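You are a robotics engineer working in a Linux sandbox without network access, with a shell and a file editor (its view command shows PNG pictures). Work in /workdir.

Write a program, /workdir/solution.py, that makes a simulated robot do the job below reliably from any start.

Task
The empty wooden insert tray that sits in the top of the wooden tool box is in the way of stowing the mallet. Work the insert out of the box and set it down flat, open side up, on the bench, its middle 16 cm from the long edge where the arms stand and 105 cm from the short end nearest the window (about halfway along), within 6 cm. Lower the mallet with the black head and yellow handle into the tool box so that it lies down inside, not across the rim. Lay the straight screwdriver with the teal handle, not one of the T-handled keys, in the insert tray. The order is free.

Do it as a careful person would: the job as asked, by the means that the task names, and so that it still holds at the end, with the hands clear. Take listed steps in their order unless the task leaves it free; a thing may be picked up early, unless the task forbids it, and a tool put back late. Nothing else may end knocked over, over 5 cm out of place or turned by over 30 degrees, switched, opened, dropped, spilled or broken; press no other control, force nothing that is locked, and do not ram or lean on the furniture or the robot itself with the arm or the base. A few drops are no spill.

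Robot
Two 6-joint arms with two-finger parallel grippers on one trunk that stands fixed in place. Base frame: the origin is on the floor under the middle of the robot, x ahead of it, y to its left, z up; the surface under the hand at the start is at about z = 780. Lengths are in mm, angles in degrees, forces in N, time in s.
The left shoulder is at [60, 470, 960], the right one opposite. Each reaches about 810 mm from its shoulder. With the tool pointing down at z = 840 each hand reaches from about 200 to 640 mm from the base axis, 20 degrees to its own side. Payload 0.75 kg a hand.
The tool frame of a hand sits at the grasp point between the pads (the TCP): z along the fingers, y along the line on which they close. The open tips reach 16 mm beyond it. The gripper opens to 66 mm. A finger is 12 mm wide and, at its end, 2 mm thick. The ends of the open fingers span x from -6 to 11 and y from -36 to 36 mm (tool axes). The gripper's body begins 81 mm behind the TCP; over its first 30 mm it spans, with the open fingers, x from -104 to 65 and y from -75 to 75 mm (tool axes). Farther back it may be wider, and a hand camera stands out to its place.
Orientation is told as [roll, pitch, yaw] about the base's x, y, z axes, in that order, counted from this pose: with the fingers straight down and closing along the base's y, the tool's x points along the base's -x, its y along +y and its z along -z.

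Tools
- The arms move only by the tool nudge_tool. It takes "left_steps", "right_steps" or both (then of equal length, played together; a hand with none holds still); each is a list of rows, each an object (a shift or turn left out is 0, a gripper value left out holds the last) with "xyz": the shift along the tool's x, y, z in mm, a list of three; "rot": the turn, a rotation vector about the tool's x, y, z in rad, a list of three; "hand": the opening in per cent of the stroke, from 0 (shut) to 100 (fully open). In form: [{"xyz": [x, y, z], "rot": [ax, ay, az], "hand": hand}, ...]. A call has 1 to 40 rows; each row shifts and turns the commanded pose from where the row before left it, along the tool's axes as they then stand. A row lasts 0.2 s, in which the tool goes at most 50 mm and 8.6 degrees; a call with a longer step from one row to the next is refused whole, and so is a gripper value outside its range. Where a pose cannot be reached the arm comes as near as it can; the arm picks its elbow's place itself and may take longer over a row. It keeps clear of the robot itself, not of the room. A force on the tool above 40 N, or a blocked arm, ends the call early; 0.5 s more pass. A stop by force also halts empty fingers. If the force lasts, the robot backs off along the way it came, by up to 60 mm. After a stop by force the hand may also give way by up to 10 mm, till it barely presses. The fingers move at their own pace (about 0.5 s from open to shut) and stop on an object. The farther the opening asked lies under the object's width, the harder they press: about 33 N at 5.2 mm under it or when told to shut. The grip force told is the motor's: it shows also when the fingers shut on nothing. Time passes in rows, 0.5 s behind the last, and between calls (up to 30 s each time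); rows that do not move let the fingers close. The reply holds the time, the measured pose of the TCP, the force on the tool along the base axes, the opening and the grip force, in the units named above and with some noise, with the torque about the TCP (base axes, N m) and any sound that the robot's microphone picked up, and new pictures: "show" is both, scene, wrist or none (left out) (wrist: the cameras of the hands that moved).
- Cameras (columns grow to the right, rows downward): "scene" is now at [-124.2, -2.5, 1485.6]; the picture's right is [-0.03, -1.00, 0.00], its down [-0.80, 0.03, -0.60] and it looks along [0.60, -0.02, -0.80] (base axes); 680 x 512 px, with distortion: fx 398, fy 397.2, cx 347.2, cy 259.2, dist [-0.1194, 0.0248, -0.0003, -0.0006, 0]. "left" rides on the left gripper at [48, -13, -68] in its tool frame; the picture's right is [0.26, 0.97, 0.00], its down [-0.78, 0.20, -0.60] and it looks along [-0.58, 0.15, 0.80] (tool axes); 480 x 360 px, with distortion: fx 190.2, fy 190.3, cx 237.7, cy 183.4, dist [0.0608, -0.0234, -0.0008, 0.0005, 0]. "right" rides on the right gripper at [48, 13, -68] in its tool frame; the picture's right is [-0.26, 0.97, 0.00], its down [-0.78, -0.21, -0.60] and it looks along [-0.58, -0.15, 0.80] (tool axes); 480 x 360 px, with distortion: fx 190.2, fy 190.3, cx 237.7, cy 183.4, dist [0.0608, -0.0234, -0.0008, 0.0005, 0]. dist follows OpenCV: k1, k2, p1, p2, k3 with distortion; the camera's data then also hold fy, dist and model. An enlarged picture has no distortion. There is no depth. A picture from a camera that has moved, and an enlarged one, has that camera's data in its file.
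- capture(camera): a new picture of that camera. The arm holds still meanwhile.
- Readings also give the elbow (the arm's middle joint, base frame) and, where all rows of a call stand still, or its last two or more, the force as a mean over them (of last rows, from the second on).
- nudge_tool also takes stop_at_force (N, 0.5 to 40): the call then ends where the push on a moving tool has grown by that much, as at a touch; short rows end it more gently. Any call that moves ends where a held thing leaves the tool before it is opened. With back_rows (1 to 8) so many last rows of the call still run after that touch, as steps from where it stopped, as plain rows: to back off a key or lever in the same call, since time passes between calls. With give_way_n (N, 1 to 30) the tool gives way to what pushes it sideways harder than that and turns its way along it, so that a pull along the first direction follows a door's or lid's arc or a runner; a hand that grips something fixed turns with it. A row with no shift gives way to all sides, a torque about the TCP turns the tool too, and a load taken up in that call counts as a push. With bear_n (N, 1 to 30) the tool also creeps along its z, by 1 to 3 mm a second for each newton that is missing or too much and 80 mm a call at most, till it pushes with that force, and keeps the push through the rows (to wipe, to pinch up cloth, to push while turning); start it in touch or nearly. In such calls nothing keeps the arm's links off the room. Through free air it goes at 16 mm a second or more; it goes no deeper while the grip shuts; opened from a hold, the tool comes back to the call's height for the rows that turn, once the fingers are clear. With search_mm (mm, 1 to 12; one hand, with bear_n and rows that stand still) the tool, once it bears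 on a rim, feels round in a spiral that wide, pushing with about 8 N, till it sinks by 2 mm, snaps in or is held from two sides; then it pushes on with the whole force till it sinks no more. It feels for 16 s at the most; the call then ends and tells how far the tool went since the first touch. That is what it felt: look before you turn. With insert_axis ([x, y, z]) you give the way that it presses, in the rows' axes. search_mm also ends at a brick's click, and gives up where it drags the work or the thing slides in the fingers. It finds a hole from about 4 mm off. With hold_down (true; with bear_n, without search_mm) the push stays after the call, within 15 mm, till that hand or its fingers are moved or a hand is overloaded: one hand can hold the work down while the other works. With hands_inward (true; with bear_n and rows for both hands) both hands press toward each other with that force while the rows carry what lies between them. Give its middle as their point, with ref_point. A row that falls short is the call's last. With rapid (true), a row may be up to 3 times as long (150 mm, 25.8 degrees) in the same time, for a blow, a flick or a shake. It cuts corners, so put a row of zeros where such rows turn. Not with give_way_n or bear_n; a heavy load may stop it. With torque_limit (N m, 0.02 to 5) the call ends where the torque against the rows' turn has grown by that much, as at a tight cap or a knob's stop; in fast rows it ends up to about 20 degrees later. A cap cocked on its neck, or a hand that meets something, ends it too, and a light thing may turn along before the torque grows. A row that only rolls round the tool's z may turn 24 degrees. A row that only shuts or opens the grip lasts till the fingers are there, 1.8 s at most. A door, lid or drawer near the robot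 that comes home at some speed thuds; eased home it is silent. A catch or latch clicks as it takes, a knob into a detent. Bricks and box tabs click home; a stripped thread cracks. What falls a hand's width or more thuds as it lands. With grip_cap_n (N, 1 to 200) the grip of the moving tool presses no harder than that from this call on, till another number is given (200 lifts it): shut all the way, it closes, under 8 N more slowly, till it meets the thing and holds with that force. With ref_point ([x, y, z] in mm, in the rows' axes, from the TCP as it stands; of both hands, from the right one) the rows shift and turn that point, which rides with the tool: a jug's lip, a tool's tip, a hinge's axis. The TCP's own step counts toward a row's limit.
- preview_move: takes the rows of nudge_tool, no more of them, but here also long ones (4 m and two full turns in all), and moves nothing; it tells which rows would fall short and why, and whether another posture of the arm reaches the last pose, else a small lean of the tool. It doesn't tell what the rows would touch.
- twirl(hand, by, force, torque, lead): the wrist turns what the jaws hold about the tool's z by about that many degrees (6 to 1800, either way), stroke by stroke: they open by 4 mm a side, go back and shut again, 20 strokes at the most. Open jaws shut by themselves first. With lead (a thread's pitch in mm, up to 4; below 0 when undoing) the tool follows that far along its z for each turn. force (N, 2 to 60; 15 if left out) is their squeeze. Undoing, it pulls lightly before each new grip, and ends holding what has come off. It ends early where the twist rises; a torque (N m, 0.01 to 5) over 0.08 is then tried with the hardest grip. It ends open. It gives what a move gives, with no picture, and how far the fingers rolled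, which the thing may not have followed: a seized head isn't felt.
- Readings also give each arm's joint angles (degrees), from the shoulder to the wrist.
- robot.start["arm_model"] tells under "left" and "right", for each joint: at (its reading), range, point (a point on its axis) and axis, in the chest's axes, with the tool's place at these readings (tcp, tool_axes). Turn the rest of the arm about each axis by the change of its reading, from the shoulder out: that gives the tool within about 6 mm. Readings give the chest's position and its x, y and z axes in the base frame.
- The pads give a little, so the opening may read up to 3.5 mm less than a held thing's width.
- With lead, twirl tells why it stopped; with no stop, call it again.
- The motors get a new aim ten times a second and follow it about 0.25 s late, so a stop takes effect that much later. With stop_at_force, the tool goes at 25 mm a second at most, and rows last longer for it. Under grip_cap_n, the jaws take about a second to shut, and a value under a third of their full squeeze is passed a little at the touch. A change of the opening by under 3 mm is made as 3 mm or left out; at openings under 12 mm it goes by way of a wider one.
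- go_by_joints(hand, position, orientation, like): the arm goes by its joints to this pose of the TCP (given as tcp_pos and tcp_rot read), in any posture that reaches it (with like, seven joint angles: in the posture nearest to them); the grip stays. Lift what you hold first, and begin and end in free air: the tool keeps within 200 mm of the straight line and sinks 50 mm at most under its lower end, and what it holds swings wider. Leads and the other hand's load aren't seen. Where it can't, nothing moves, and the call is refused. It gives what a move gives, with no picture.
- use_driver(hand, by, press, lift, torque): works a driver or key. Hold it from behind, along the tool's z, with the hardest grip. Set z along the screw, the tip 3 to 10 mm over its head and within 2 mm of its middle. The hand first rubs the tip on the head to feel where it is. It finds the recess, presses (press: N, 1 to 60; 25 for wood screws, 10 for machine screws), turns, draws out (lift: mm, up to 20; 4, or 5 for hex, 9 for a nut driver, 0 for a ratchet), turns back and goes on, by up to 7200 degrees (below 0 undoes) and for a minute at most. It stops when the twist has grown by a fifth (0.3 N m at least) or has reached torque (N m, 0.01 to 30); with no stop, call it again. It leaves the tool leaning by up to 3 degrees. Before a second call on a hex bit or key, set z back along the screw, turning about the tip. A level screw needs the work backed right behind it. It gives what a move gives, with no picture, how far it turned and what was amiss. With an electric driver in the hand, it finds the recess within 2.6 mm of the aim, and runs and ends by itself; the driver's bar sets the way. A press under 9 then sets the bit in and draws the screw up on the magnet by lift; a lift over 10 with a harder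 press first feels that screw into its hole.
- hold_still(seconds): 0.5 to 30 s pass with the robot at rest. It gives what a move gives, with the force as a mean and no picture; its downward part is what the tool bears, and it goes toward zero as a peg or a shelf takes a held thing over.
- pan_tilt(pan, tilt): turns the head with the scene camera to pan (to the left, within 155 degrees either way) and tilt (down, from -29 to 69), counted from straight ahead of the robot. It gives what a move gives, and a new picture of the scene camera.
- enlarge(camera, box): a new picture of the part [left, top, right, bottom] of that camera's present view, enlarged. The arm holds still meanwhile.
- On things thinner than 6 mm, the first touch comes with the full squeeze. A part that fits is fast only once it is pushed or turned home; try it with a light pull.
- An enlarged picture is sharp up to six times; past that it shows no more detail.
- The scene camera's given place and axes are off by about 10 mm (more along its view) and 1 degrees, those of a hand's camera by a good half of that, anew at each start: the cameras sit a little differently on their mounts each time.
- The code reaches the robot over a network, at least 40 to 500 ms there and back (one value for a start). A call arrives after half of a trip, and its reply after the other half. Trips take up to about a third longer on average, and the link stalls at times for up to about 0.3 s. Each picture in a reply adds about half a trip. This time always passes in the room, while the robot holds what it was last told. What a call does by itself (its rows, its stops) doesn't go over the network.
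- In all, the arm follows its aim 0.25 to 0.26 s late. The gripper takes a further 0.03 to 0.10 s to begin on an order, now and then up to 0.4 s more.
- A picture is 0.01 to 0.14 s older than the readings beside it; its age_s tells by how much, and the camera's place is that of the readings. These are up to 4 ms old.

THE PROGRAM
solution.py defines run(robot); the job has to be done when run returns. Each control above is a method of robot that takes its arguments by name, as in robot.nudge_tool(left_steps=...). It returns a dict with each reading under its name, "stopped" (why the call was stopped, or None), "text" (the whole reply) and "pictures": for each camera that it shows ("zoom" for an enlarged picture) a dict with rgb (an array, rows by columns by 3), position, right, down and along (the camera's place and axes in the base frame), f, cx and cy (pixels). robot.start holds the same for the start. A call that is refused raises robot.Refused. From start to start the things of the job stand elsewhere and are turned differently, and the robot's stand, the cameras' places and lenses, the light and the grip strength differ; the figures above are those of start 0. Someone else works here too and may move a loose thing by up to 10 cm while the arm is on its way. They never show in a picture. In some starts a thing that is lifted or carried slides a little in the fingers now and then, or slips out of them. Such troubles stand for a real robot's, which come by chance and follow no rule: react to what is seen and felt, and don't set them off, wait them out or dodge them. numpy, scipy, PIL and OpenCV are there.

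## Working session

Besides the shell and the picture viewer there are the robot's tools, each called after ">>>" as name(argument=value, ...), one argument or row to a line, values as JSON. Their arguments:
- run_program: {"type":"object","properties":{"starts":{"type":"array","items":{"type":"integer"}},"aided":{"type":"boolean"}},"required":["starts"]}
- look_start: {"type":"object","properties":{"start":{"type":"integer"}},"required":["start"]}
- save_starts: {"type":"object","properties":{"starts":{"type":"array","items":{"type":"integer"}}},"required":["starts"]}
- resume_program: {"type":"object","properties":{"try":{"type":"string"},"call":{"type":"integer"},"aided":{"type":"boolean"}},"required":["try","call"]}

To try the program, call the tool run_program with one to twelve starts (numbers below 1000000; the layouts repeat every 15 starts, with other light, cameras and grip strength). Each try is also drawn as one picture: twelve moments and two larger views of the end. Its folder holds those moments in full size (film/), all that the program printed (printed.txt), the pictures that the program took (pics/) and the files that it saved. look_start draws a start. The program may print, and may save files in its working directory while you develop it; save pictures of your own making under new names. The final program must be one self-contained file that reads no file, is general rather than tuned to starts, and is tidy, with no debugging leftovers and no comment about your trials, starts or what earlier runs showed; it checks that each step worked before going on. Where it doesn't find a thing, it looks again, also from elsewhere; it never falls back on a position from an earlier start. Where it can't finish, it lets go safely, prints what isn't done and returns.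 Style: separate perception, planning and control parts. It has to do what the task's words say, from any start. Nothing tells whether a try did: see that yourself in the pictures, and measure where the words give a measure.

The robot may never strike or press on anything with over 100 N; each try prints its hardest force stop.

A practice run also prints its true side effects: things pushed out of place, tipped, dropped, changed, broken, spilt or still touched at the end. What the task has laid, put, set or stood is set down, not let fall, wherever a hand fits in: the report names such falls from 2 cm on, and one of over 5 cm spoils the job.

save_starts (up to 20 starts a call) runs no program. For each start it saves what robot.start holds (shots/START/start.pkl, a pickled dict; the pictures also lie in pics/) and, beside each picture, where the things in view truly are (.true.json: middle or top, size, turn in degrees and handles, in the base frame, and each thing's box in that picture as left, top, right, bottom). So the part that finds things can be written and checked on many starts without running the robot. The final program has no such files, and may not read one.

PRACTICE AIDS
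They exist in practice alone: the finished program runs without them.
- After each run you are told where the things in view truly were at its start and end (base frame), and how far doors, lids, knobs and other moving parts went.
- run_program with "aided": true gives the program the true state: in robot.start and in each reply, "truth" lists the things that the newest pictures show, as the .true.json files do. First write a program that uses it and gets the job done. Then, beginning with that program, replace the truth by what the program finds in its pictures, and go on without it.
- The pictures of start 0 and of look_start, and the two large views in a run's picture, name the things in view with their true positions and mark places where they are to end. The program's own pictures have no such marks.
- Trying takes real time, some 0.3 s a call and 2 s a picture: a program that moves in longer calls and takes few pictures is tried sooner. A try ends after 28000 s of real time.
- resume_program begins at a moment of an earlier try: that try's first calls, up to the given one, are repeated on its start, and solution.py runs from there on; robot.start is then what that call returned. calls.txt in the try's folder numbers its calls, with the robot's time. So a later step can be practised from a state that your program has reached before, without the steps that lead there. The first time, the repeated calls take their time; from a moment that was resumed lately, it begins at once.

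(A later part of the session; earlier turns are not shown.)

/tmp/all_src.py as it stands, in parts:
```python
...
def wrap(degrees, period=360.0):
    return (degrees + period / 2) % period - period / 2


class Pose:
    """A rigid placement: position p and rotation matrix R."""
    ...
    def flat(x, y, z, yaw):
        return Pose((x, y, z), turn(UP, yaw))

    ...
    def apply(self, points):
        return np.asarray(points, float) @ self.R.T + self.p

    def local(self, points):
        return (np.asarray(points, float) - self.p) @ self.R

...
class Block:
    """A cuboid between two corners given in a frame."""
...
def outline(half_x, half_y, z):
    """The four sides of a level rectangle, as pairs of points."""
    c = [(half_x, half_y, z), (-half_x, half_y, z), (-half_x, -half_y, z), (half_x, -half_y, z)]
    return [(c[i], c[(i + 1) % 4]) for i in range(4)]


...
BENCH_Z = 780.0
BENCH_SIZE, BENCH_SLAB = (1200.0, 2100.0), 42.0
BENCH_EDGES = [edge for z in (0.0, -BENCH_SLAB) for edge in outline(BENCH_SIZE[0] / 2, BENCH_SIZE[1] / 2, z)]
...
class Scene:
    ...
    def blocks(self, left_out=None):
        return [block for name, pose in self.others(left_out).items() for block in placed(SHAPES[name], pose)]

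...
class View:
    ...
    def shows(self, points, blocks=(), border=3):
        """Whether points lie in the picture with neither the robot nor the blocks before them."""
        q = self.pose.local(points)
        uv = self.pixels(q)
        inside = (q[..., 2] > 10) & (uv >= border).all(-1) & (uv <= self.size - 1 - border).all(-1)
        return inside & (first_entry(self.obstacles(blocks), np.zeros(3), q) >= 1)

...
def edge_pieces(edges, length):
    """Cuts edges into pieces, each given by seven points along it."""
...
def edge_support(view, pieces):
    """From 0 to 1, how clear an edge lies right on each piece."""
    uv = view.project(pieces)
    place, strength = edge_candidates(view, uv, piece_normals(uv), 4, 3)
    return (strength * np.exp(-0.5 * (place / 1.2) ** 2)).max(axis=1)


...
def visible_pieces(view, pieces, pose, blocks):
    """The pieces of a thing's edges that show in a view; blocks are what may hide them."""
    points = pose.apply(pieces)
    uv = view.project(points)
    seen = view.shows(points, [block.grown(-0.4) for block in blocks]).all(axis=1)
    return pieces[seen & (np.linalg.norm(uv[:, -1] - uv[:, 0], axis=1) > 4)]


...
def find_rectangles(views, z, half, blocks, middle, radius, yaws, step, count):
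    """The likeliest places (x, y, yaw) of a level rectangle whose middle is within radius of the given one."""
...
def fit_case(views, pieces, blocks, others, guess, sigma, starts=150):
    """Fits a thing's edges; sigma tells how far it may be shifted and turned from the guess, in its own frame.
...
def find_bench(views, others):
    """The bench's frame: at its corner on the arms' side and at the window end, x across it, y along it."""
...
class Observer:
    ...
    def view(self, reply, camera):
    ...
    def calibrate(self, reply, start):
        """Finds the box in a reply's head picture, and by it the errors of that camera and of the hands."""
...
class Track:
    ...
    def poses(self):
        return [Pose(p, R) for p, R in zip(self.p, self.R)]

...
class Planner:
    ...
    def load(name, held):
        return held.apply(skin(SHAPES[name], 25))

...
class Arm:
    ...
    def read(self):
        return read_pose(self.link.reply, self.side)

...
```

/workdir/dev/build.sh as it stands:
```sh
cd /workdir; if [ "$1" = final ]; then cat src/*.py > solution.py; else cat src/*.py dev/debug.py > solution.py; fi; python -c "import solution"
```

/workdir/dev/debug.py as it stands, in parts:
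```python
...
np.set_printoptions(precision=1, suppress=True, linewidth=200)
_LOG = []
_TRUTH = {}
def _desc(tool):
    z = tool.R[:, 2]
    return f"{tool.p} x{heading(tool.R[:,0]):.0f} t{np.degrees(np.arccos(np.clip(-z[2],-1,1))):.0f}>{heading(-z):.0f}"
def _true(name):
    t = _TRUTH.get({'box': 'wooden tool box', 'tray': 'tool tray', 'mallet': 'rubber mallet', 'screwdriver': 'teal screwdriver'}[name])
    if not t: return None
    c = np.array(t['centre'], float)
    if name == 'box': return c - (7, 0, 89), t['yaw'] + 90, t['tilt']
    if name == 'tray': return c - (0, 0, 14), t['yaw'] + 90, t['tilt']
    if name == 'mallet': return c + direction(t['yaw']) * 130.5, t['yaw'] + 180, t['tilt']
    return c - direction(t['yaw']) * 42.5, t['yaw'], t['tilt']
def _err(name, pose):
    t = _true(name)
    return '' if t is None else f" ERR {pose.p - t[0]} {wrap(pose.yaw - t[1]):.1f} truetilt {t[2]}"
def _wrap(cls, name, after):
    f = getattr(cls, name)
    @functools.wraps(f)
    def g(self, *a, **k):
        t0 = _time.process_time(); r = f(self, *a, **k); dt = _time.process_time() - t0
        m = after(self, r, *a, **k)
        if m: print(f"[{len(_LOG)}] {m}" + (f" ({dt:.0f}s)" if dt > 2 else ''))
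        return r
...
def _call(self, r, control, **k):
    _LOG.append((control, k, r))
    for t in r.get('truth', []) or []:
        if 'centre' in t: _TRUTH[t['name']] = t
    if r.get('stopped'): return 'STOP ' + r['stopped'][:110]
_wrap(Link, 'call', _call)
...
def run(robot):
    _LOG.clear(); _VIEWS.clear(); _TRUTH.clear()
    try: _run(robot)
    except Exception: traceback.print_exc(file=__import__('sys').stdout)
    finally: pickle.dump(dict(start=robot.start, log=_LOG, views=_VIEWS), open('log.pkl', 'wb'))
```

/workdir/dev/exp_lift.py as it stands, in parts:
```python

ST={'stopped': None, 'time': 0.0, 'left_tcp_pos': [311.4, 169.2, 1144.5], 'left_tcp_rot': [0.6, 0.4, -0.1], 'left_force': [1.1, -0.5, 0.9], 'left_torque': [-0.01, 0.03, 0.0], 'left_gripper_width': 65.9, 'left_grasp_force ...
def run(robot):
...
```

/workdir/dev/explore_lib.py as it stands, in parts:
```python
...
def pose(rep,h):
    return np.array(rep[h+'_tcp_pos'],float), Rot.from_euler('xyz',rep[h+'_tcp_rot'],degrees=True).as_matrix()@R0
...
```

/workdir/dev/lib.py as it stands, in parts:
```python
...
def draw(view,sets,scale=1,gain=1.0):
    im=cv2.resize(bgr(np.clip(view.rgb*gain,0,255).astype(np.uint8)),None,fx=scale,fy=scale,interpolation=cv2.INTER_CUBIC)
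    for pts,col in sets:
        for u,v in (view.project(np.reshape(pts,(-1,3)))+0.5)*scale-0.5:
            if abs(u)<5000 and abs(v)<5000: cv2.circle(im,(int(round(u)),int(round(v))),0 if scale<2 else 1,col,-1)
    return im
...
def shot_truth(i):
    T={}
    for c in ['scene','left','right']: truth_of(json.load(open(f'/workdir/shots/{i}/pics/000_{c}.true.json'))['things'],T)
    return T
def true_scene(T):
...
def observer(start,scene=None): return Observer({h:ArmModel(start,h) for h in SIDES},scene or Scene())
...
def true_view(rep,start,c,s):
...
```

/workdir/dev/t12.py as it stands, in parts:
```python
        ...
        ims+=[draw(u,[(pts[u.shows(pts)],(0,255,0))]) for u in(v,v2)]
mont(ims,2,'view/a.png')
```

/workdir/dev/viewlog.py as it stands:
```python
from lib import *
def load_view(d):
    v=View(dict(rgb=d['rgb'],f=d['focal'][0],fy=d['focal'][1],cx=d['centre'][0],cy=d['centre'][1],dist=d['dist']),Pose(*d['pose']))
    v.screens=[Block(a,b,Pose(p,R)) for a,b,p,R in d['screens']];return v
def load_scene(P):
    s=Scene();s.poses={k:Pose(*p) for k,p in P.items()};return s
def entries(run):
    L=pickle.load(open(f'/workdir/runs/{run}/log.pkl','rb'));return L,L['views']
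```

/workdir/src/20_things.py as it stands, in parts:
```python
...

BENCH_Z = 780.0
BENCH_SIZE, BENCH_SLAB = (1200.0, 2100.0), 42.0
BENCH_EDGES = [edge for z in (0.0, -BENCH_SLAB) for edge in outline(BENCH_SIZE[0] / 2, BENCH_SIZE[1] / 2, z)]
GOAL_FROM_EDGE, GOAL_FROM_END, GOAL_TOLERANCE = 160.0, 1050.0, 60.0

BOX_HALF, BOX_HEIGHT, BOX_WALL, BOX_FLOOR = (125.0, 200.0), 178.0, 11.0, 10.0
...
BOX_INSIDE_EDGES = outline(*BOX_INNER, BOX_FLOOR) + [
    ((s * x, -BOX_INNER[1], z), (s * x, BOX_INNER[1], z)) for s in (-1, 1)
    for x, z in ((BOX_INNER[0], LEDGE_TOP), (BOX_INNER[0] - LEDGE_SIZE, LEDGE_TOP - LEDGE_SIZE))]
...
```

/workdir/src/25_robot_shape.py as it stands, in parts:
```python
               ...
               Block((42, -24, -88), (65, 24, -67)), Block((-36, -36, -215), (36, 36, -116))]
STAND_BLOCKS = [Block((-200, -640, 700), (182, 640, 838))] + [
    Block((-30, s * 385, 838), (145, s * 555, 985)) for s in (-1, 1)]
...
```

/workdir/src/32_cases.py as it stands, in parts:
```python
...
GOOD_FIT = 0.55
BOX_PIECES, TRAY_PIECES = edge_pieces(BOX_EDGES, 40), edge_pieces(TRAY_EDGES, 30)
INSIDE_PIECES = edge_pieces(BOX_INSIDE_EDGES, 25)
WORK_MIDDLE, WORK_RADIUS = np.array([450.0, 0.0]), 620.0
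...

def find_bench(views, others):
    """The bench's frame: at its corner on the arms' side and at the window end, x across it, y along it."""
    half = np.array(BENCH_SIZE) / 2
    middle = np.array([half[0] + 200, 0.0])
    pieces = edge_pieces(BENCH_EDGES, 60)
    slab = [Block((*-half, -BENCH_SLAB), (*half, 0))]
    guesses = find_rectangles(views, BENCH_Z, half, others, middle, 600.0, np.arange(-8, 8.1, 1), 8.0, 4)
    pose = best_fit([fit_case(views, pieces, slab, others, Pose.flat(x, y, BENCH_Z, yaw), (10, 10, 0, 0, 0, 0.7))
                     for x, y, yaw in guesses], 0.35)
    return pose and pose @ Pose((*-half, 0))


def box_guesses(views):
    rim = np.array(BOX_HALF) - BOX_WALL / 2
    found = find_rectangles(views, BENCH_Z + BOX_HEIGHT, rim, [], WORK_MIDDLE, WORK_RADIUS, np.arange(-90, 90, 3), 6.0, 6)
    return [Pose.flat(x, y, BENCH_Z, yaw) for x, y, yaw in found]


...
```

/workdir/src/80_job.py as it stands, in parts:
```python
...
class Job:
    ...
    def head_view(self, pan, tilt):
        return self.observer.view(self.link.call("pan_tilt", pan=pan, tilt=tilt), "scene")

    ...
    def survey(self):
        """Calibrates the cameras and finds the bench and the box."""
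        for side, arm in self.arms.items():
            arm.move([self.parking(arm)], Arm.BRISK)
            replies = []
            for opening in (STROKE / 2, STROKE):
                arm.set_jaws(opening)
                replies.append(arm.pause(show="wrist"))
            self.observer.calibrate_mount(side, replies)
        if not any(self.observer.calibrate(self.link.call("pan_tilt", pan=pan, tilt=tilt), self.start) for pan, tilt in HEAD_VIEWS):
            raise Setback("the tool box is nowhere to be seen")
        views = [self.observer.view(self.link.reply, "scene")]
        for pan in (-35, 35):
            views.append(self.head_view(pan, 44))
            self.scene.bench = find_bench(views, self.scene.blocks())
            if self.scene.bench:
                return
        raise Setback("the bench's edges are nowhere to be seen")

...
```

View /workdir/runs/014_start1/film.png

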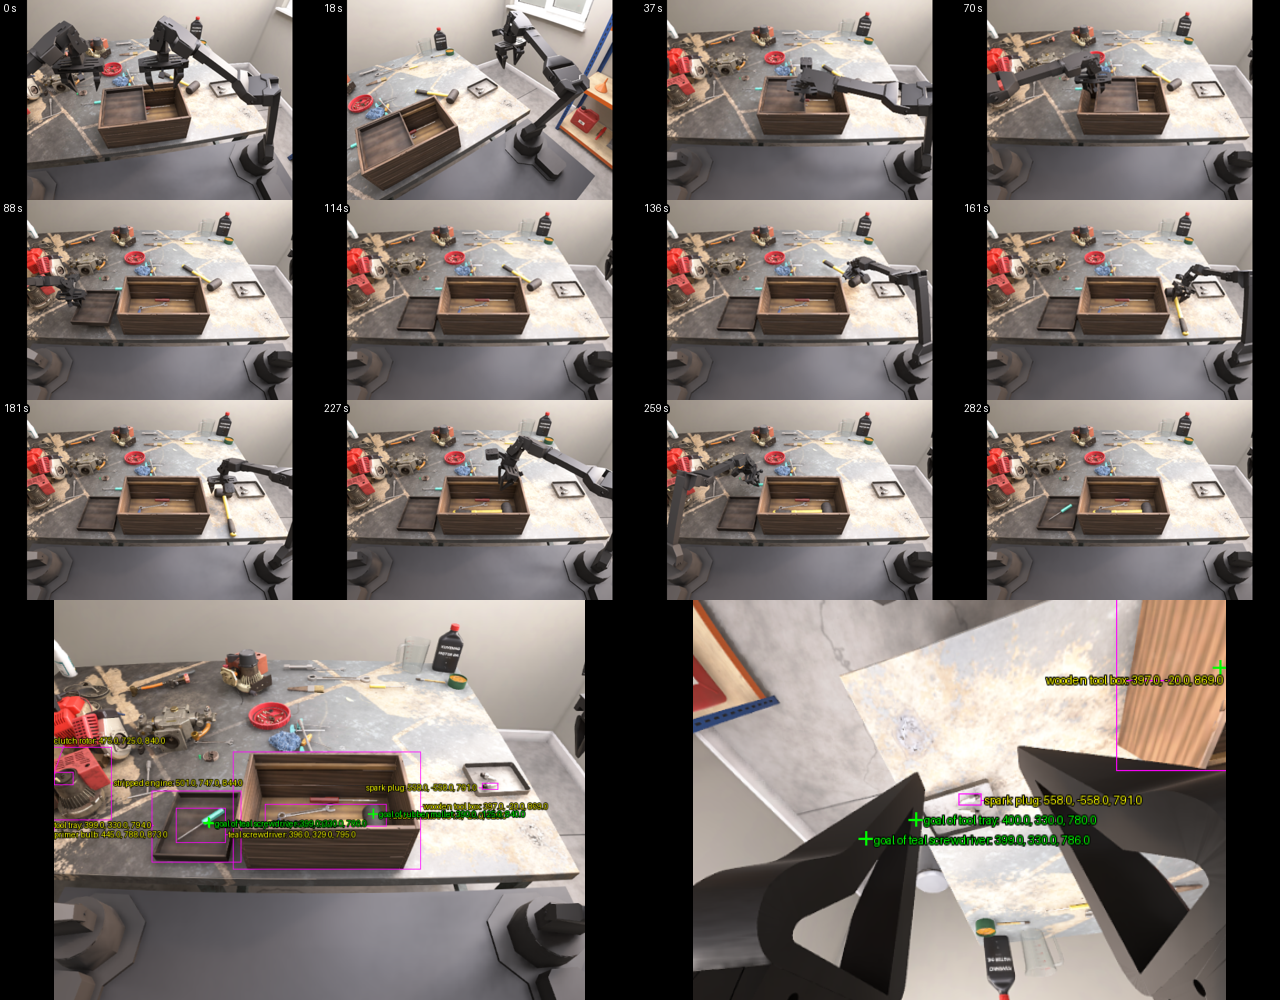

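```bash
cd /workdir && sed 's/  */ /g' runs/014_start1/printed.txt | cut -c1-190 | sed -n '38,125p'; echo; sed 's/  */ /g' runs/014_start5/printed.txt | cut -c1-190 | head -40
```

```text
[54] hand l False [-0.5 5.2 1. ] [-4.1 -0.6 0.5]
[54] held tray [-6.5 -1.4 -3.8 -0.4 2.3 -2.1] tilt 2.4 ERR [-4.1 4.6 -3.9] 0.1 truetilt 3
[56] move1 l [396.2 432. 869.2] x-177 t13>179 off [-1. 0.3 -0.2] 0.5 lead [ 0.3 -0.1 6.2] F [16. -0. -6.] w 5.7
[58] STOP stopped in row 13 (left hand): the force on the tool changed by as much as was asked; the commanded pose now l
[58] feel -2.4 l [396.2 432. 809.2] x-177 t13>179 off [ 0.5 -0.8 -2.4] 0.6 lead [-3.7 1.3 -4.8] F [ 1. 1. -1.] w 5.9
[60] move1 l [396.2 432. 869.2] x-177 t13>179 off [5.8 0.8 2.3] 1.0 lead [3.6 0.7 5.3] F [ -2. 1. -10.] w 26.8
[61] hand l False [-0.5 5.2 1. ] [-4.1 -0.6 0.5]
[61] locate tray True [388.3 331.6 780. ] -0.1 ERR [-6.7 4.6 0. ] 0.9 truetilt 0
[62] move1 l [ 299.9 520.1 1150.2] x180 t0>-180 off [1.8 5.6 0.8] 0.9 lead [-0.4 -3.7 -1.6] F [-10. -4. -12.] w 26.8
[63] locate tray True [388.3 331.2 780. ] -0.3 ERR [-6.7 4.2 0. ] 0.7 truetilt 0
[63] locate mallet True [ 605.4 -347.9 809. ] 39.9 ERR [-5.6 11. 0. ] -0.1 truetilt 0
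[66] locate screwdriver True [579.3 250.4 789. ] 90.2 ERR [-9.5 3.8 0. ] -0.8 truetilt 0
[66] pick r mallet_picks 0.57 [ 650.3 -310.4 804.1] x-140 t17>-140 (6s)
[66] pick r far_mallet_picks 0.74 [ 650.1 -310.7 805.5] x47 t26>-172
[69] move2 r [ 617.1 -315.3 872.7] x47 t26>-172 off [-0.2 1.2 -0.8] 0.5 lead [ 2.9 -8. -11.3] F [6. 3. 3.] w 65.7
[70] hand r False [ 0.2 -3. 1.6] [ 0.7 -0.3 -0.1]
[70] locate mallet True [ 608.6 -356.2 809. ] 37.6 ERR [-2.4 2.7 0. ] -2.4 truetilt 0
[75] move1 r [ 638.8 -322.4 837.8] x44 t26>-174 off [ 2.5 -0.8 3.4] 0.6 lead [ 4.2 -3.5 3.7] F [ 9. 2. -2.] w 45.8
[77] feel -0.3 r [ 654.7 -320.9 805.5] x44 t26>-174 off [0.2 3.7 0. ] 0.3 lead [ 4.3 -8. -10.3] F [-18. -6. 4.] w 45.8
[78] jaws 0 -> 21.3
[80] STOP stopped in row 2 (right hand): the force on the tool passed its limit at 40 N (the readings are from after the
Going on with the mallet: the right arm stopped: stopped in row 2 (right hand): the force on the tool passed its limit at 40 N (the readings are from after the stop); the commanded pose is n
[82] move1 r [ 654.7 -320.9 845.5] x44 t26>-174 off [-0.4 0.5 1.3] 0.1 lead [ 3.7 -0.2 27.9] F [ 27. 8. -11.] w 21.1
[83] hand r False [ 0.2 -3. 1.6] [ 0.7 -0.3 -0.1]
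[83] held mallet [-0.6 -0.6 0.4 0.9 -0.3 4.9] tilt 3.0 ERR [1.9 2. 0.3] 2.8 truetilt 1
[85] move3 r [ 490.7 -337.1 849.9] x-177 t27>-39 off [ 0.6 -0.7 0.1] 0.6 lead [ 1.7 3.3 -1.4] F [-12. -2. -1.] w 21.1
[86] hand r False [ 0.2 -3. 1.6] [ 0.7 -0.3 -0.1]
[86] held mallet [-9.4 -3.9 -8.6 6.3 -3.7 -2.7] tilt 6.1 ERR [ 5.3 1.2 -12.6] -0.1 truetilt 4
[88] move1 r [ 480.9 -344.8 853.4] x-172 t28>-49 off [ 3. 0.5 -0.4] 0.3 lead [ 6.4 1. 20.4] F [ 1. 2. -15.] w 21.1
[90] feel -0.1 r [ 480.9 -344.8 808.4] x-172 t28>-49 off [-0.4 -0. -0. ] 0.4 lead [-2.9 -0.6 -6.7] F [0. 0. 5.] w 21.1
[92] move1 r [ 480.9 -344.8 853.4] x-172 t28>-49 off [ 3.2 0.9 -2.1] 0.9 lead [ 4.3 -0.6 11.2] F [-0. 0. -8.] w 45.0
[93] hand r False [ 0.2 -3. 1.6] [ 0.7 -0.3 -0.1]
[93] locate mallet True [ 545.1 -338.8 809. ] -179.2 ERR [ 2.7 -2.1 0. ] -0.2 truetilt 0
[94] move2 r [ 299.9 -519.9 1150.2] x180 t0>-180 off [-1.4 1.9 0.4] 0.9 lead [ 0.7 -1.9 7.3] F [ 2. 1. -7.] w 45.0
[95] locate tray True [388.3 331.3 780. ] -0.3 ERR [-6.7 4.3 0. ] 0.7 truetilt 0
[95] locate mallet True [ 541.1 -328. 809. ] -178.2 ERR [-1.4 8.8 0. ] 0.8 truetilt 0
[98] locate screwdriver True [580.1 250.5 789. ] 90.5 ERR [-8.7 4. 0. ] -0.5 truetilt 0
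[98] pick r mallet_picks 0.08 [ 483.3 -329.8 804. ] x2 t3>-178
[100] move2 r [ 479.4 -330. 878.9] x2 t3>-178 off [ 1.9 -0.9 0.6] 0.9 lead [-3.2 -0.9 -7.8] F [1. 1. 6.] w 65.9
[101] hand r False [ 0.2 -3. 1.6] [ 0.7 -0.3 -0.1]
[101] locate mallet True [ 536.2 -394.3 809. ] 176.0 ERR [-0.1 2.6 0. ] -1.0 truetilt 0
[101] pick r mallet_picks 0.21 [ 478.5 -390.2 804. ] x-4 t3>176
[102] move1 r [ 474.6 -389.9 878.9] x-4 t3>176 off [-3. 1.1 -3.3] 0.9 lead [ 1. -1.4 7.8] F [17. 4. -3.] w 65.9
[103] hand r False [ 0.2 -3. 1.6] [ 0.7 -0.3 -0.1]
[103] locate mallet True [ 534.7 -394.9 809. ] 177.3 ERR [-1.7 1.9 0. ] 0.3 truetilt 0
[106] move1 r [ 475. -392.1 839.9] x-3 t3>177 off [ 0.8 -0.5 0. ] 0.3 lead [-3.7 -1.6 -9.9] F [3. 1. 6.] w 61.9
[108] feel 0.3 r [ 476.9 -392.2 804. ] x-3 t3>177 off [ 1.1 -0.2 0.4] 0.3 lead [-5.4 -1.3 -9.9] F [ 2. -1. 6.] w 61.9
[109] jaws 0 -> 19.6
[111] move1 r [ 476.9 -392.2 844. ] x-3 t3>177 off [0. 0.3 0.6] 0.2 lead [ 0.2 0.6 13.2] F [ 18. 3. -12.] w 19.6
[112] hand r False [ 0.2 -3. 1.6] [ 0.7 -0.3 -0.1]
[112] held mallet [ 3.9 0.1 -7.4 -3.4 -4.6 -3.6] tilt 3.8 ERR [-4.7 -1.9 -8.1] -3.4 truetilt 1
[113] move3 r [ 384.2 -101.6 1040.1] x-85 t26>-82 off [-0.3 -2.5 1.3] 1.6 lead [3.8 5.2 3.4] F [-15. -12. -12.] w 19.6
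[114] hand r False [ 0.2 -3. 1.6] [ 0.7 -0.3 -0.1]
[114] held mallet [-1.5 -2.3 4.1 -1.8 5.7 3.8] tilt 23.6 ERR [ -0.5 19.3 -59. ] 0.4 truetilt 26
[115] move1 r [ 375.7 -96.1 1033.7] x-89 t22>-76 off [ 1.2 -0.2 0.9] 0.3 lead [2.2 4.9 2.5] F [-15. -14. -13.] w 19.6
[117] STOP stopped in row 30 (right hand): the force on the tool changed by as much as was asked; the commanded pose now 
[120] feel 1.1 r [375.6 -92.7 863.7] x-89 t6>-30 off [ 0.7 -0.4 1.1] 0.1 lead [ 1.7 4.4 -8. ] F [-10. -12. -1.] w 19.6
[121] move1 r [375.6 -92.7 863.7] x-89 t6>-30 off [0.9 1.5 0.3] 0.6 lead [-0.3 1.8 -9.8] F [3. 2. 2.] w 19.6
[123] STOP stopped in row 9 (right hand): the force on the tool changed by as much as was asked; the commanded pose now l
[123] feel 3.0 r [375.6 -91.8 818.7] x-89 t5>19 off [2.7 1.6 2.9] 1.0 lead [ 1.4 3.6 -7.3] F [ 3. 2. -1.] w 19.6
[125] move1 r [ 375.7 -96.1 1033.7] x-89 t22>-76 off [-6.7 4.4 2.6] 0.6 lead [ 7.8 -1.1 6.1] F [ 1. 3. -7.] w 45.4
[126] hand r True [-2.1 -3.5 1.6] [-1.3 -0. -0.2]
[126] locate mallet True [ 377.9 -130.4 819. ] 90.9 ERR [ -3.1 20.1 -10. ] 0.9 truetilt 9
[127] move1 r [ 299.9 -519.9 1150.2] x180 t0>-180 off [-2.2 4. 8.8] 1.8 lead [ 12.1 -5.9 -13.5] F [ -9. 2. -11.] w 45.4
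[128] locate tray True [388.2 331. 780. ] -0.4 ERR [-6.8 4. 0. ] 0.6 truetilt 0
[128] locate mallet False [ 377.9 -130.5 819. ] 90.9 ERR [ -3.1 20. -10. ] 0.9 truetilt 9
[131] locate screwdriver True [580.1 250.4 789. ] 90.5 ERR [-8.6 3.9 0. ] -0.5 truetilt 0
[131] pick l driver_picks 0.22 [580.1 261. 798.3] x-90 t10>90
[133] move2 l [580. 271.4 857.4] x-90 t10>90 off [-2.4 -5.4 -4.1] 1.4 lead [ 0. -0.7 -8.2] F [-20. 7. 1.] w 65.7
[134] hand l True [-1.6 5.7 3.3] [-2.7 -3.1 1.2]
[134] locate screwdriver True [586.4 251.8 789. ] 92.2 ERR [-2.4 5.3 0. ] 1.2 truetilt 0
[136] move1 l [585.7 268.6 833.7] x-88 t10>92 off [-1.7 -1. 1.6] 0.3 lead [ -1.2 1.3 -10. ] F [-10. 2. 4.] w 45.8
[138] STOP stopped in row 7 (left hand): the force on the tool changed by as much as was asked; the commanded pose now li
[141] STOP stopped in row 2 (left hand): the force on the tool changed by as much as was asked; the commanded pose now li
[143] feel 5.5 l [586. 262.4 798.3] x-88 t10>92 off [ 1. -0.2 5.7] 0.7 lead [ -9. 1.5 -36.5] F [-24. 8. 7.] w 45.8
[144] jaws 0 -> 16.0
[146] move1 l [586. 262.4 838.3] x-88 t10>92 off [0.6 0.9 0.6] 0.3 lead [ 0.1 -1.6 -3.8] F [-4. 1. -9.] w 16.0
[147] hand l False [-1.6 5.7 3.3] [-2.7 -3.1 1.2]
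[147] locate tray True [388.2 331.2 780. ] -0.2 ERR [-6.8 4.2 0. ] 0.8 truetilt 0
[147] held screwdriver [ 2. 2.1 -8.5 0.7 -2.9 0.6] tilt 3.1 ERR [-3.5 7.2 -3.2] 0.8 truetilt 8
[148] move2 l [413. 309.2 862.3] x-46 t13>137 off [-1.2 -0. 0.3] 0.3 lead [ -5.6 1. -15.9] F [15. -6. -5.] w 16.0
[149] hand l True [-5. 4.5 0.3] [-0.2 -4.2 3.1]
[149] locate tray True [388.3 331.3 780. ] -0.3 ERR [-6.7 4.3 0. ] 0.7 truetilt 0
[149] held screwdriver [-4.6 -1.5 5.7 -3.6 10. 0.2] tilt 11.1 ERR [-2.5 1.5 1.5] 0.4 truetilt 6
[151] move1 l [410.8 310.4 858.8] x-46 t4>88 off [0.8 0.2 0.9] 0.1 lead [ -4.1 -0.2 -26.1] F [-14. 7. -0.] w 16.0
[153] feel -3.4 l [410.8 310.4 808.8] x-46 t4>88 off [ 1.7 -2.5 -3.4] 0.1 lead [-10.8 4.1 -32.7] F [-3. 2. 14.] w 16.0
[155] move1 l [410.8 310.4 858.8] x-46 t4>88 off [-0.7 4.5 -8.1] 0.3 lead [ 0.4 -2.4 -9.7] F [ -3. -0. -11.] w 37.8
[156] hand l True [-9.2 1.2 -2. ] [ 1.4 -4.4 3.1]

[1] move1 l [ 299.9 519.9 1149.8] x180 t0>-180 off [ 0.4 0.9 -0.7] 0.9 lead [ 2.1 -0.4 1.6] F [ -8. -1. -10.] w 66.0
[6] move1 r [ 299.9 -520.1 1149.8] x180 t0>-180 off [-1.9 -0.5 -3. ] 0.9 lead [4.5 0.2 3.5] F [-10. 2. -11.] w 66.0
[11] hand l True [6.7 1.8 2. ] [-1.3 -0.5 -1.3]
[11] hand r True [4.7 5.5 0.4] [ 2. -2.2 -0.8]
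[11] hand l True [ 1.7 -1.5 2.1] [-1.3 -0.4 -1.2]
[11] hand r True [-0.3 2.2 0.4] [ 2. -2.1 -0.7]
[11] calibrate True [ 6.9 -0.2 6.9 0.2 -0.3 0.5]
[12] bench [-63.9, -732.1, 780.0] [0.0, 0.0, 0.6] goal [ 84.3 319.6 780. ] (2s)
[13] locate box True [332.3 -26. 780. ] -0.3 ERR [-0.7 -2. 0. ] -0.3 truetilt 0
[13] locate tray True [332.5 62.7 928. ] -0.5 ERR [-0.5 -2.3 0. ] -0.5 truetilt 0
[13] locate mallet True [ 702.1 -417.4 809. ] 167.5 ERR [-0.5 -3.3 0. ] -0.5 truetilt 0
[16] locate screwdriver True [543.3 333.1 789. ] -114.6 ERR [-3.6 -5.4 0. ] 0.4 truetilt 0
[16] pick r tray_pulls 0.08 [331. -32.3 954.6] x179 t20>179
[18] move1 r [ 312.2 -32.1 1006.2] x179 t20>179 off [ 0.8 3.3 -0.1] 1.2 lead [ 0.8 2. -3.4] F [ -8. -18. -6.] w 66.0
[19] hand r True [0. 0.9 0.9] [ 1.6 -2.3 -2.3]
[19] locate tray True [332.4 62.6 928. ] -0.5 ERR [-0.6 -2.4 0. ] -0.5 truetilt 0
[22] move1 r [318.5 -32.3 988.4] x179 t20>179 off [-0.2 1.1 -1.2] 0.2 lead [ 2. -0.1 18.1] F [ 3. 7. -5.] w 40.0
[26] STOP stopped in row 2 (right hand): the force on the tool changed by as much as was asked; the commanded pose now l
[26] feel -0.8 r [330.9 -32.4 954.6] x179 t20>179 off [ 0.2 0.8 -0.8] 0.4 lead [ 4.2 3.2 -2.3] F [2. 4. 0.] w 40.0
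[27] jaws 0 -> 5.5
[29] feel 0.2 r [331.4 -91.1 954. ] x180 t20>-179 off [-1.7 0.2 -0.1] 0.4 lead [5.8 1.7 6.3] F [10. 19. 1.] w 5.5
[31] move1 r [ 311. -90.9 1005.7] x180 t20>180 off [4.5 1.9 1.2] 1.0 lead [ 3.3 4.8 11.5] F [ 0. 1. -8.] w 26.7
[32] move1 r [ 299.9 -520.1 1149.8] x180 t0>-180 off [-2.7 -1. 2.9] 1.6 lead [ 7.8 3.9 -0.5] F [-10. 3. -12.] w 26.7
[33] locate tray True [331.3 3.9 928. ] -0.2 ERR [-0.7 -2.1 0. ] -0.2 truetilt 0
[33] locate mallet True [ 702.2 -417.2 809. ] 167.6 ERR [-0.4 -3.1 0. ] -0.4 truetilt 0
[36] locate screwdriver True [544.3 332.7 789. ] -115.8 ERR [-2.7 -5.9 0. ] -0.8 truetilt 0 (2s)
[36] pick l driver_picks 0.15 [541.2 326.2 799.3] x64 t10>64
[38] move2 l [545.7 335.6 858.4] x64 t10>64 off [-2.7 -3.2 -3.6] 1.1 lead [ 3.5 0.1 -1.9] F [-17. 4. 1.] w 66.0
[39] hand l True [ 0.7 -0.6 0.8] [-0.6 1.5 -0.6]
[39] locate screwdriver True [549.8 339.7 789. ] -115.0 ERR [2.9 1.1 0. ] -0.0 truetilt 0
[42] move1 l [549.4 338.9 834.8] x65 t10>65 off [ 1.9 -0.5 -0. ] 0.6 lead [ 4.8 2.4 -0.9] F [-17. 4. 2.] w 46.0
[44] STOP stopped in row 7 (left hand): the force on the tool changed by as much as was asked; the commanded pose now li
[44] feel 0.4 l [546.8 333.2 799.3] x65 t10>65 off [-0.4 0.7 0.3] 0.2 lead [-0.3 2. -5.3] F [ 5. -1. 2.] w 45.8
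[45] jaws 0 -> 16.1
[46] move1 l [546.8 333.2 839.3] x65 t10>65 off [ 4.8 -0.7 3.4] 1.2 lead [ 5.4 0.6 12.2] F [ 1. -0. -8.] w 16.1
[47] hand l False [ 0.7 -0.6 0.8] [-0.6 1.5 -0.6]
[47] locate tray True [331.3 3.9 928. ] -0.2 ERR [-0.7 -2.1 0. ] -0.2 truetilt 0
[47] held screwdriver [ 3.5 0.8 -5.8 -0.1 -9.2 -2.2] tilt 9.0 ERR [ 1.9 -2.2 -4.6] -2.3 truetilt 2
[48] move3 l [ 305.3 29.2 1008.3] x137 t1>153 off [-1.1 2.3 2.9] 1.2 lead [ 2.5 -3.1 -8.2] F [-9. 18. -8.] w 16.1
[49] hand l False [ 0.7 -0.6 0.8] [-0.6 1.5 -0.6]
```

```bash
cd /workdir && cat > dev/t21.py <<'E'
from viewlog import *
L,V=entries(sys.argv[1])
ob=observer(L['start']);reps=[r for c,k,r in L['log'] if c=='pan_tilt']
ob.calibrate(reps[0],L['start'])
views=[ob.view(r,'scene') for r in reps[:2]]
half=np.array(BENCH_SIZE)/2;others=ob.scene.blocks()
g=find_rectangles(views,BENCH_Z,half,others,np.array([half[0]+200,0.]),600.,np.arange(-8,8.1,1),8.,8)
pieces=edge_pieces(BENCH_EDGES,60);slab=[Block((*-half,-BENCH_SLAB),(*half,0))]
fits=[]
for x,y,yaw in g:
    p,sc=fit_case(views,pieces,slab,others,Pose.flat(x,y,BENCH_Z,yaw),(10,10,0,0,0,.7));print(x-600,y-1050,yaw,p@Pose((*-half,0)),sc);fits.append(p)
b=find_bench(views,others)@Pose((*half,0))
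cv2.imwrite('view/a.png',np.hstack([draw(v,[(b.apply(pieces),(0,0,255))]) for v in views]))
E
python dev/t21.py 014_start5
```

```text
200.0 -730.0 0.0 [189.0, -725.3, 780.0] [0.0, 0.0, 0.2] 0.4819371023498672
176.0 -730.0 0.0 [187.9, -725.2, 780.0] [0.0, 0.0, 0.2] 0.48588784299706494
200.0 -706.0 0.0 [189.2, -725.3, 780.0] [0.0, 0.0, 0.2] 0.4867545718500487
176.0 -706.0 0.0 [188.9, -725.3, 780.0] [0.0, 0.0, 0.2] 0.4863926498016283
-85.8213632067168 -718.9378482298919 1.0 [-67.7, -731.8, 780.0] [0.0, 0.0, 0.6] 0.5124586097229075
-144.0 -714.0 0.0 [-119.5, -728.3, 780.0] [0.0, 0.0, 0.3] 0.4681114050209763
-120.0 -714.0 0.0 [-119.1, -727.9, 780.0] [0.0, 0.0, 0.2] 0.47082380846338107
-64.0 -714.0 0.0 [-67.5, -731.8, 780.0] [0.0, 0.0, 0.6] 0.5128075799713812
```

View /workdir/view/a.png

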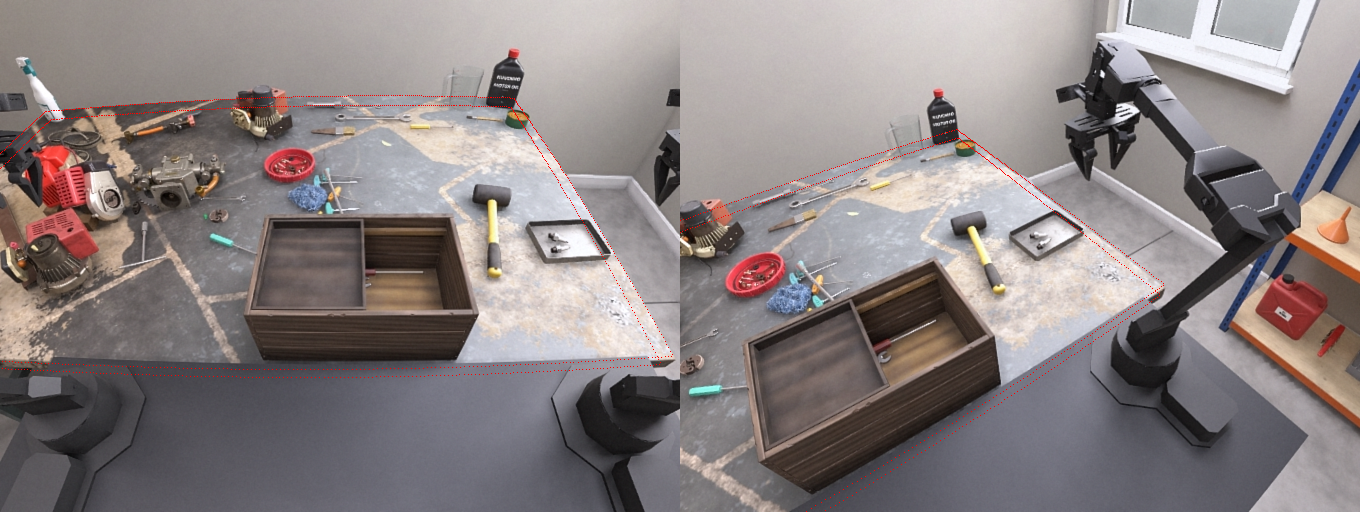

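```bash
cd /workdir && python - <<'E'
p='src/32_cases.py';s=open(p).read()
a=s.index('def find_bench');b=s.index('def box_guesses')
s=s[:a]+'''def find_bench(views, box, others):
    """The bench's frame: at its corner on the arms' side and at the window end, x across it, y along it.

    Its near edge runs between the robot's stand and the box.
    """
    half = np.array(BENCH_SIZE) / 2
    middle = np.array([half[0] + box.p[0] - BOX_HALF[0], 0.0])
    corners = [Pose.flat(x, y, BENCH_Z, yaw) @ Pose((*-half, 0))
               for x, y, yaw in find_rectangles(views, BENCH_Z, half, others, middle, 600.0, np.arange(-8, 8.1, 1), 8.0, 12)]
    fits = [fit_case(views, BENCH_PIECES, BENCH_BLOCKS, others, corner, (10, 10, 0, 0, 0, 0.7))
            for corner in corners if corner.local((STAND_FRONT, 0, 0))[0] < 50 and corner.local(box.p)[0] > BOX_HALF[0] - 30]
    return best_fit(fits, 0.4)


'''+s[b:]
s=s.replace("INSIDE_PIECES = edge_pieces(BOX_INSIDE_EDGES, 25)","INSIDE_PIECES, BENCH_PIECES = edge_pieces(BOX_INSIDE_EDGES, 25), edge_pieces(BENCH_EDGES, 50)")
open(p,'w').write(s)
p='src/20_things.py';s=open(p).read()
a=s.index('BENCH_Z = 780.0');b=s.index('GOAL_FROM_EDGE,')
s=s[:a]+'''# Bench: origin at the corner of its top from which the task measures, x across it, y along it.
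BENCH_Z = 780.0
BENCH_SIZE, BENCH_SLAB = (1220.0, 2120.0), 42.0
BENCH_BLOCKS = [Block((0, 0, -BENCH_SLAB), (*BENCH_SIZE, 0))]
BENCH_EDGES = [((0, 0, z), (x, y, z)) for x, y in np.diag(BENCH_SIZE) for z in (0.0, -BENCH_SLAB)]
'''+s[b:]
open(p,'w').write(s)
p='src/25_robot_shape.py';s=open(p).read()
s=s.replace("STAND_BLOCKS = [Block((-200, -640, 700), (182, 640, 838))]","STAND_FRONT = 182.0\nSTAND_BLOCKS = [Block((-200, -640, 700), (STAND_FRONT, 640, 838))]")
open(p,'w').write(s)
p='src/80_job.py';s=open(p).read()
s=s.replace("find_bench(views, self.scene.blocks())",'find_bench(views, self.scene.poses["box"], self.scene.blocks())')
open(p,'w').write(s)
E
cat > dev/t21.py <<'E'
from viewlog import *
_bf=best_fit
def best_fit(fits,least=GOOD_FIT):
    if least==0.4: print('   ',[(p.p[:2].round().tolist(),s and round(s,2)) for p,s in fits][:7])
    return _bf(fits,least)
for run in sys.argv[1:]:
    if run.isdigit():
        st=pickle.load(open(f'shots/{run}/start.pkl','rb'));reps=[st];T=true_scene(shot_truth(int(run)))
    else:
        L=pickle.load(open(f'runs/{run}/log.pkl','rb'));st=L['start'];reps=[r for c,k,r in L['log'] if c=='pan_tilt'][:2];T=true_scene(shot_truth(int(run.split('start')[1])%15))
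    ob=observer(st);ob.calibrate(reps[0],st)
    views=[ob.view(r,'scene') for r in reps]
    b=find_bench(views,ob.scene.poses['box'],ob.scene.blocks())
    print(run,b and (b.p-T.bench.p,round(b.yaw,1),'box',ob.scene.poses['box'].p-T.poses['box'].p))
E
ls runs; python dev/t21.py 014_start5 014_start1 012_start1 0 2 4 7 8 12 13 14
```

```text
002_start0
003_start0
004_start0
004_start4
005_start0
007_start1
007_start2
007_start3
007_start5
007_start7
007_start8
008_start1
009_start1
010_start1
010_start2
010_start3
011_start1
012_start1
013_start1
014_start1
014_start5
014_start5 (array([-9.6, -6.5,  0. ]), 0.3, 'box', array([-3.5, -1.8,  0. ]))
014_start1 (array([4.7, 7.7, 0. ]), 0.6, 'box', array([-1.2,  7.7,  0. ]))
012_start1 (array([5.6, 7.5, 0. ]), 0.9, 'box', array([-3.6, 10.1,  0. ]))
0 None
2 (array([-10.6,  61.2,   0. ]), -0.7, 'box', array([-0.5, -5.6,  0. ]))
4 (array([  0.5, -21.9,   0. ]), 0.4, 'box', array([-2.4,  1.4,  0. ]))
7 (array([ -2.8, 232.7,   0. ]), 0.5, 'box', array([-5.2, -1.4,  0. ]))
8 (array([  -8.7, -982. ,    0. ]), 0.0, 'box', array([-8.1,  1.2,  0. ]))
12 None
13 (array([ 13.8, -46.5,   0. ]), -0.4, 'box', array([ 8.1, -3. ,  0. ]))
14 None
```

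```bash
cd /workdir && python - <<'E'
p='src/32_cases.py';s=open(p).read()
s=s.replace('''    return best_fit(fits, 0.4)
''','''
    def support(pose):
        """How clearly the fainter of the two top edges shows."""
        means = []
        for edge in BENCH_EDGES[::2]:
            shown = [(view, pose.apply(visible_pieces(view, edge_pieces([edge], 50), pose, others))) for view in views]
            found = [edge_support(view, pieces) for view, pieces in shown if len(pieces)]
            means.append(sum(map(np.sum, found)) / (sum(map(len, found)) + 8))
        return min(means)

    return best_fit([(pose, support(pose)) for pose, _ in fits], 0.4)
''')
open(p,'w').write(s)
p='dev/debug.py';s=open(p).read()
s=s.replace("_LOG = []\n","_LOG = []\n_OUT = []\n_print = print\ndef print(*a, **k):\n    _OUT.append(' '.join(map(str, a))); _print(*a, **k)\n")
s=s.replace('''if m: print(f"[{len(_LOG)}] {m}" + (f" ({dt:.0f}s)" if dt > 2 else ''))''','''if m: _OUT.append(' '.join((f"[{len(_LOG)}] {m}" + (f" ({dt:.0f}s)" if dt > 2 else '')).split()))''')
s=s.replace("_LOG.clear(); ","_LOG.clear(); _OUT.clear(); ")
s=s.replace("finally: pickle.dump(dict(start=robot.start, log=_LOG, views=_VIEWS), open('log.pkl', 'wb'))","finally:\n        pickle.dump(dict(start=robot.start, log=_LOG, views=_VIEWS), open('log.pkl', 'wb')); open('dbg.txt', 'w').write('\\n'.join(_OUT) + '\\n')")
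s=s.replace("return 'STOP ' + r['stopped'][:110]","return 'STOP ' + r['stopped'][:110].replace('stopped in ', '').replace('the force on the tool ', '').replace('by as much as was asked; the commanded pose now', '')")
s=s.replace('''    t = _true(name)
    return''','''    t = _true(name)
    if t is not None and name == 'mallet':
        c = np.array(_TRUTH['rubber mallet']['centre'], float)
        return f" ERRmid {pose.apply((130.5, 0, 0)) - c} {wrap(pose.yaw - t[1]):.1f} truetilt {t[2]}"
    return''')
open(p,'w').write(s)
E
sed -i "s/^_bf=best_fit/_bf=best_fit;import builtins/" dev/t21.py; python - <<'E'
s=open('/workdir/dev/t21.py').read()
s=s.replace("for run in sys.argv","find_bench.__globals__['best_fit']=best_fit\nfor run in sys.argv")
open('/workdir/dev/t21.py','w').write(s)
E
python dev/t21.py 014_start5 014_start1 012_start1 009_start1 2 4 7 8; du -sh runs; df -h /workdir | tail -1
```

```text
    [([180.0, -726.0], 0.0), ([180.0, -726.0], 0.0), ([156.0, -726.0], 0.0), ([156.0, -727.0], 0.0)]
014_start5 None
    [([245.0, -712.0], np.float64(0.67)), ([245.0, -712.0], np.float64(0.67)), ([245.0, -712.0], np.float64(0.67)), ([245.0, -713.0], np.float64(0.67)), ([246.0, -950.0], np.float64(0.14)), ([245.0, -712.0], np.float64(0.67)), ([246.0, -976.0], np.float64(0.11))]
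014_start1 (array([4.8, 7.6, 0. ]), 0.6, 'box', array([-1.2,  7.7,  0. ]))
    [([246.0, -713.0], np.float64(0.61)), ([246.0, -713.0], np.float64(0.61)), ([246.0, -713.0], np.float64(0.61)), ([249.0, -974.0], np.float64(0.15)), ([249.0, -995.0], np.float64(0.14)), ([242.0, -501.0], np.float64(0.12)), ([242.0, -487.0], np.float64(0.13))]
012_start1 (array([5.8, 7. , 0. ]), 0.9, 'box', array([-3.6, 10.1,  0. ]))
    [([244.0, -714.0], np.float64(0.64)), ([244.0, -714.0], np.float64(0.65)), ([246.0, -995.0], np.float64(0.12)), ([246.0, -974.0], np.float64(0.14)), ([243.0, -713.0], np.float64(0.64)), ([241.0, -489.0], np.float64(0.14)), ([246.0, -953.0], np.float64(0.14))]
009_start1 (array([3.6, 6.4, 0. ]), 0.7, 'box', array([-3.2,  7.6,  0. ]))
    [([226.0, -895.0], np.float64(0.1)), ([226.0, -939.0], np.float64(0.12)), ([226.0, -956.0], np.float64(0.19)), ([227.0, -770.0], np.float64(0.01)), ([227.0, -806.0], np.float64(0.01)), ([225.0, -956.0], np.float64(0.19)), ([228.0, -745.0], np.float64(0.01))]
2 None
    [([295.0, -1476.0], np.float64(0.01)), ([295.0, -1452.0], np.float64(0.0)), ([295.0, -1380.0], np.float64(0.0)), ([289.0, -462.0], np.float64(0.16)), ([291.0, -692.0], 0.0), ([292.0, -901.0], np.float64(0.03)), ([292.0, -961.0], np.float64(0.05))]
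4 None
    [([296.0, -1460.0], np.float64(0.0)), ([296.0, -1508.0], np.float64(0.0)), ([287.0, -499.0], np.float64(0.18)), ([296.0, -1436.0], np.float64(0.0)), ([287.0, -487.0], np.float64(0.12)), ([296.0, -1484.0], np.float64(0.0)), ([297.0, -1532.0], np.float64(0.0))]
7 None
    [([232.0, -671.0], np.float64(0.59)), ([232.0, -671.0], np.float64(0.59)), ([231.0, -958.0], np.float64(0.25)), ([231.0, -958.0], np.float64(0.25)), ([231.0, -901.0], np.float64(0.15)), ([232.0, -671.0], np.float64(0.58)), ([232.0, -671.0], np.float64(0.58))]
8 (array([-8.2, -1. ,  0. ]), 0.2, 'box', array([-8.1,  1.2,  0. ]))
536M	runs
/dev/vda        252G  2.1G   80G   3% /
```

```bash
cd /workdir && python - <<'E'
import json,glob
for t in json.load(open('shots/5/pics/000_scene.true.json'))['things']:
    if 'bench' in t['name']: print(t)
E
for r in 002_start0 003_start0 004_start0 005_start0 007_start5; do echo $r; grep -i pan_tilt runs/$r/calls.txt | cut -c1-100 | head -8; ls runs/$r | tr '\n' ' '; echo; done
```

```text
{'name': 'stone workbench', 'top': [800.0, 340.0, 780.0], 'size': [2060.0, 1160.0], 'yaw': -90.0}
002_start0
3 7.9 s pan_tilt
5 9.6 s pan_tilt
6 11.6 s pan_tilt
7 13.1 s pan_tilt
calls.txt film film.png log.pkl pics printed.txt solution.py 
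003_start0
calls.txt film film.png pics printed.txt solution.py 
004_start0
11 14.0 s pan_tilt
12 15.6 s pan_tilt
13 17.5 s pan_tilt
calls.txt film film.png log.pkl pics printed.txt solution.py 
005_start0
calls.txt film film.png log.pkl pics printed.txt solution.py 
007_start5
4 8.9 s pan_tilt
5 10.9 s pan_tilt
6 13.2 s pan_tilt
calls.txt film film.png log.pkl pics printed.txt solution.py 
```

```bash
cd /workdir && cat > dev/t22.py <<'E'
from viewlog import *
L=pickle.load(open('runs/007_start5/log.pkl','rb'));print(type(L),L.keys() if isinstance(L,dict) else len(L))
st=L['start'];reps=[e[-1] for e in L['log'] if e[0]=='pan_tilt'];print([r['head pan, tilt'] for r in reps])
ob=observer(st);T=true_scene(shot_truth(5))
ims=[]
for r in reps:
    v=true_view(r,st,'scene',T) or ob.view(r,'scene')
    P=edge_pieces(outline(610,1060,0),40)+(800,340,780);P2=edge_pieces(outline(600,1050,0),40)+(800,340,780)
    ims.append(draw(v,[(P[:,3],(0,0,255)),(P2[:,3],(0,255,0))],1))
cv2.imwrite('view/a.png',np.vstack([np.hstack(ims[:2]),np.hstack([ims[2],ims[2]*0])]))
E
python dev/t22.py
```

```text
<class 'list'> 7Traceback (most recent call last):
  File "/workdir/dev/t22.py", line 3, in <module>
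    st=L['start'];reps=[e[-1] for e in L['log'] if e[0]=='pan_tilt'];print([r['head pan, tilt'] for r in reps])
       ~^^^^^^^^^
TypeError: list indices must be integers or slices, not str
```

View /workdir/view/a.png

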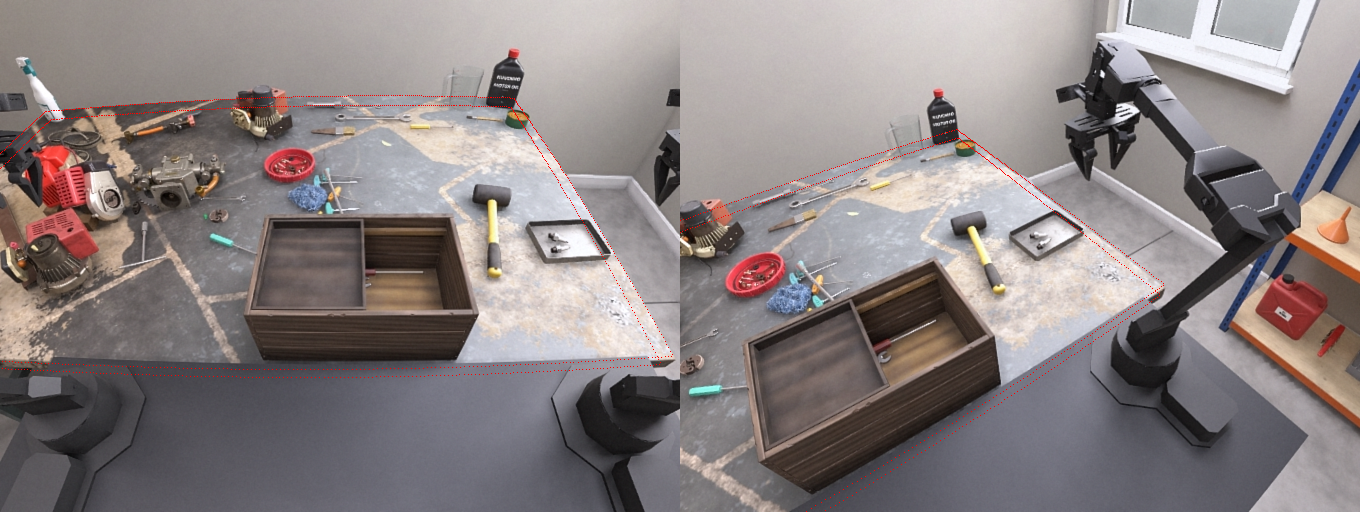

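```bash
cd /workdir && python - <<'E'
s=open('dev/t22.py').read()
s=s.replace("st=L['start'];reps=[e[-1] for e in L['log'] if e[0]=='pan_tilt']","L=[e[-1] if isinstance(e,tuple) else e for e in L];st=pickle.load(open('shots/5/start.pkl','rb'));reps=[e for e in L if 'scene' in e.get('pictures',{})][-3:]")
open('dev/t22.py','w').write(s)
E
python dev/t22.py
```

```text
<class 'list'> 7
[[0.0, 49.9], [-37.9, 41.9], [38.0, 41.9]]
```

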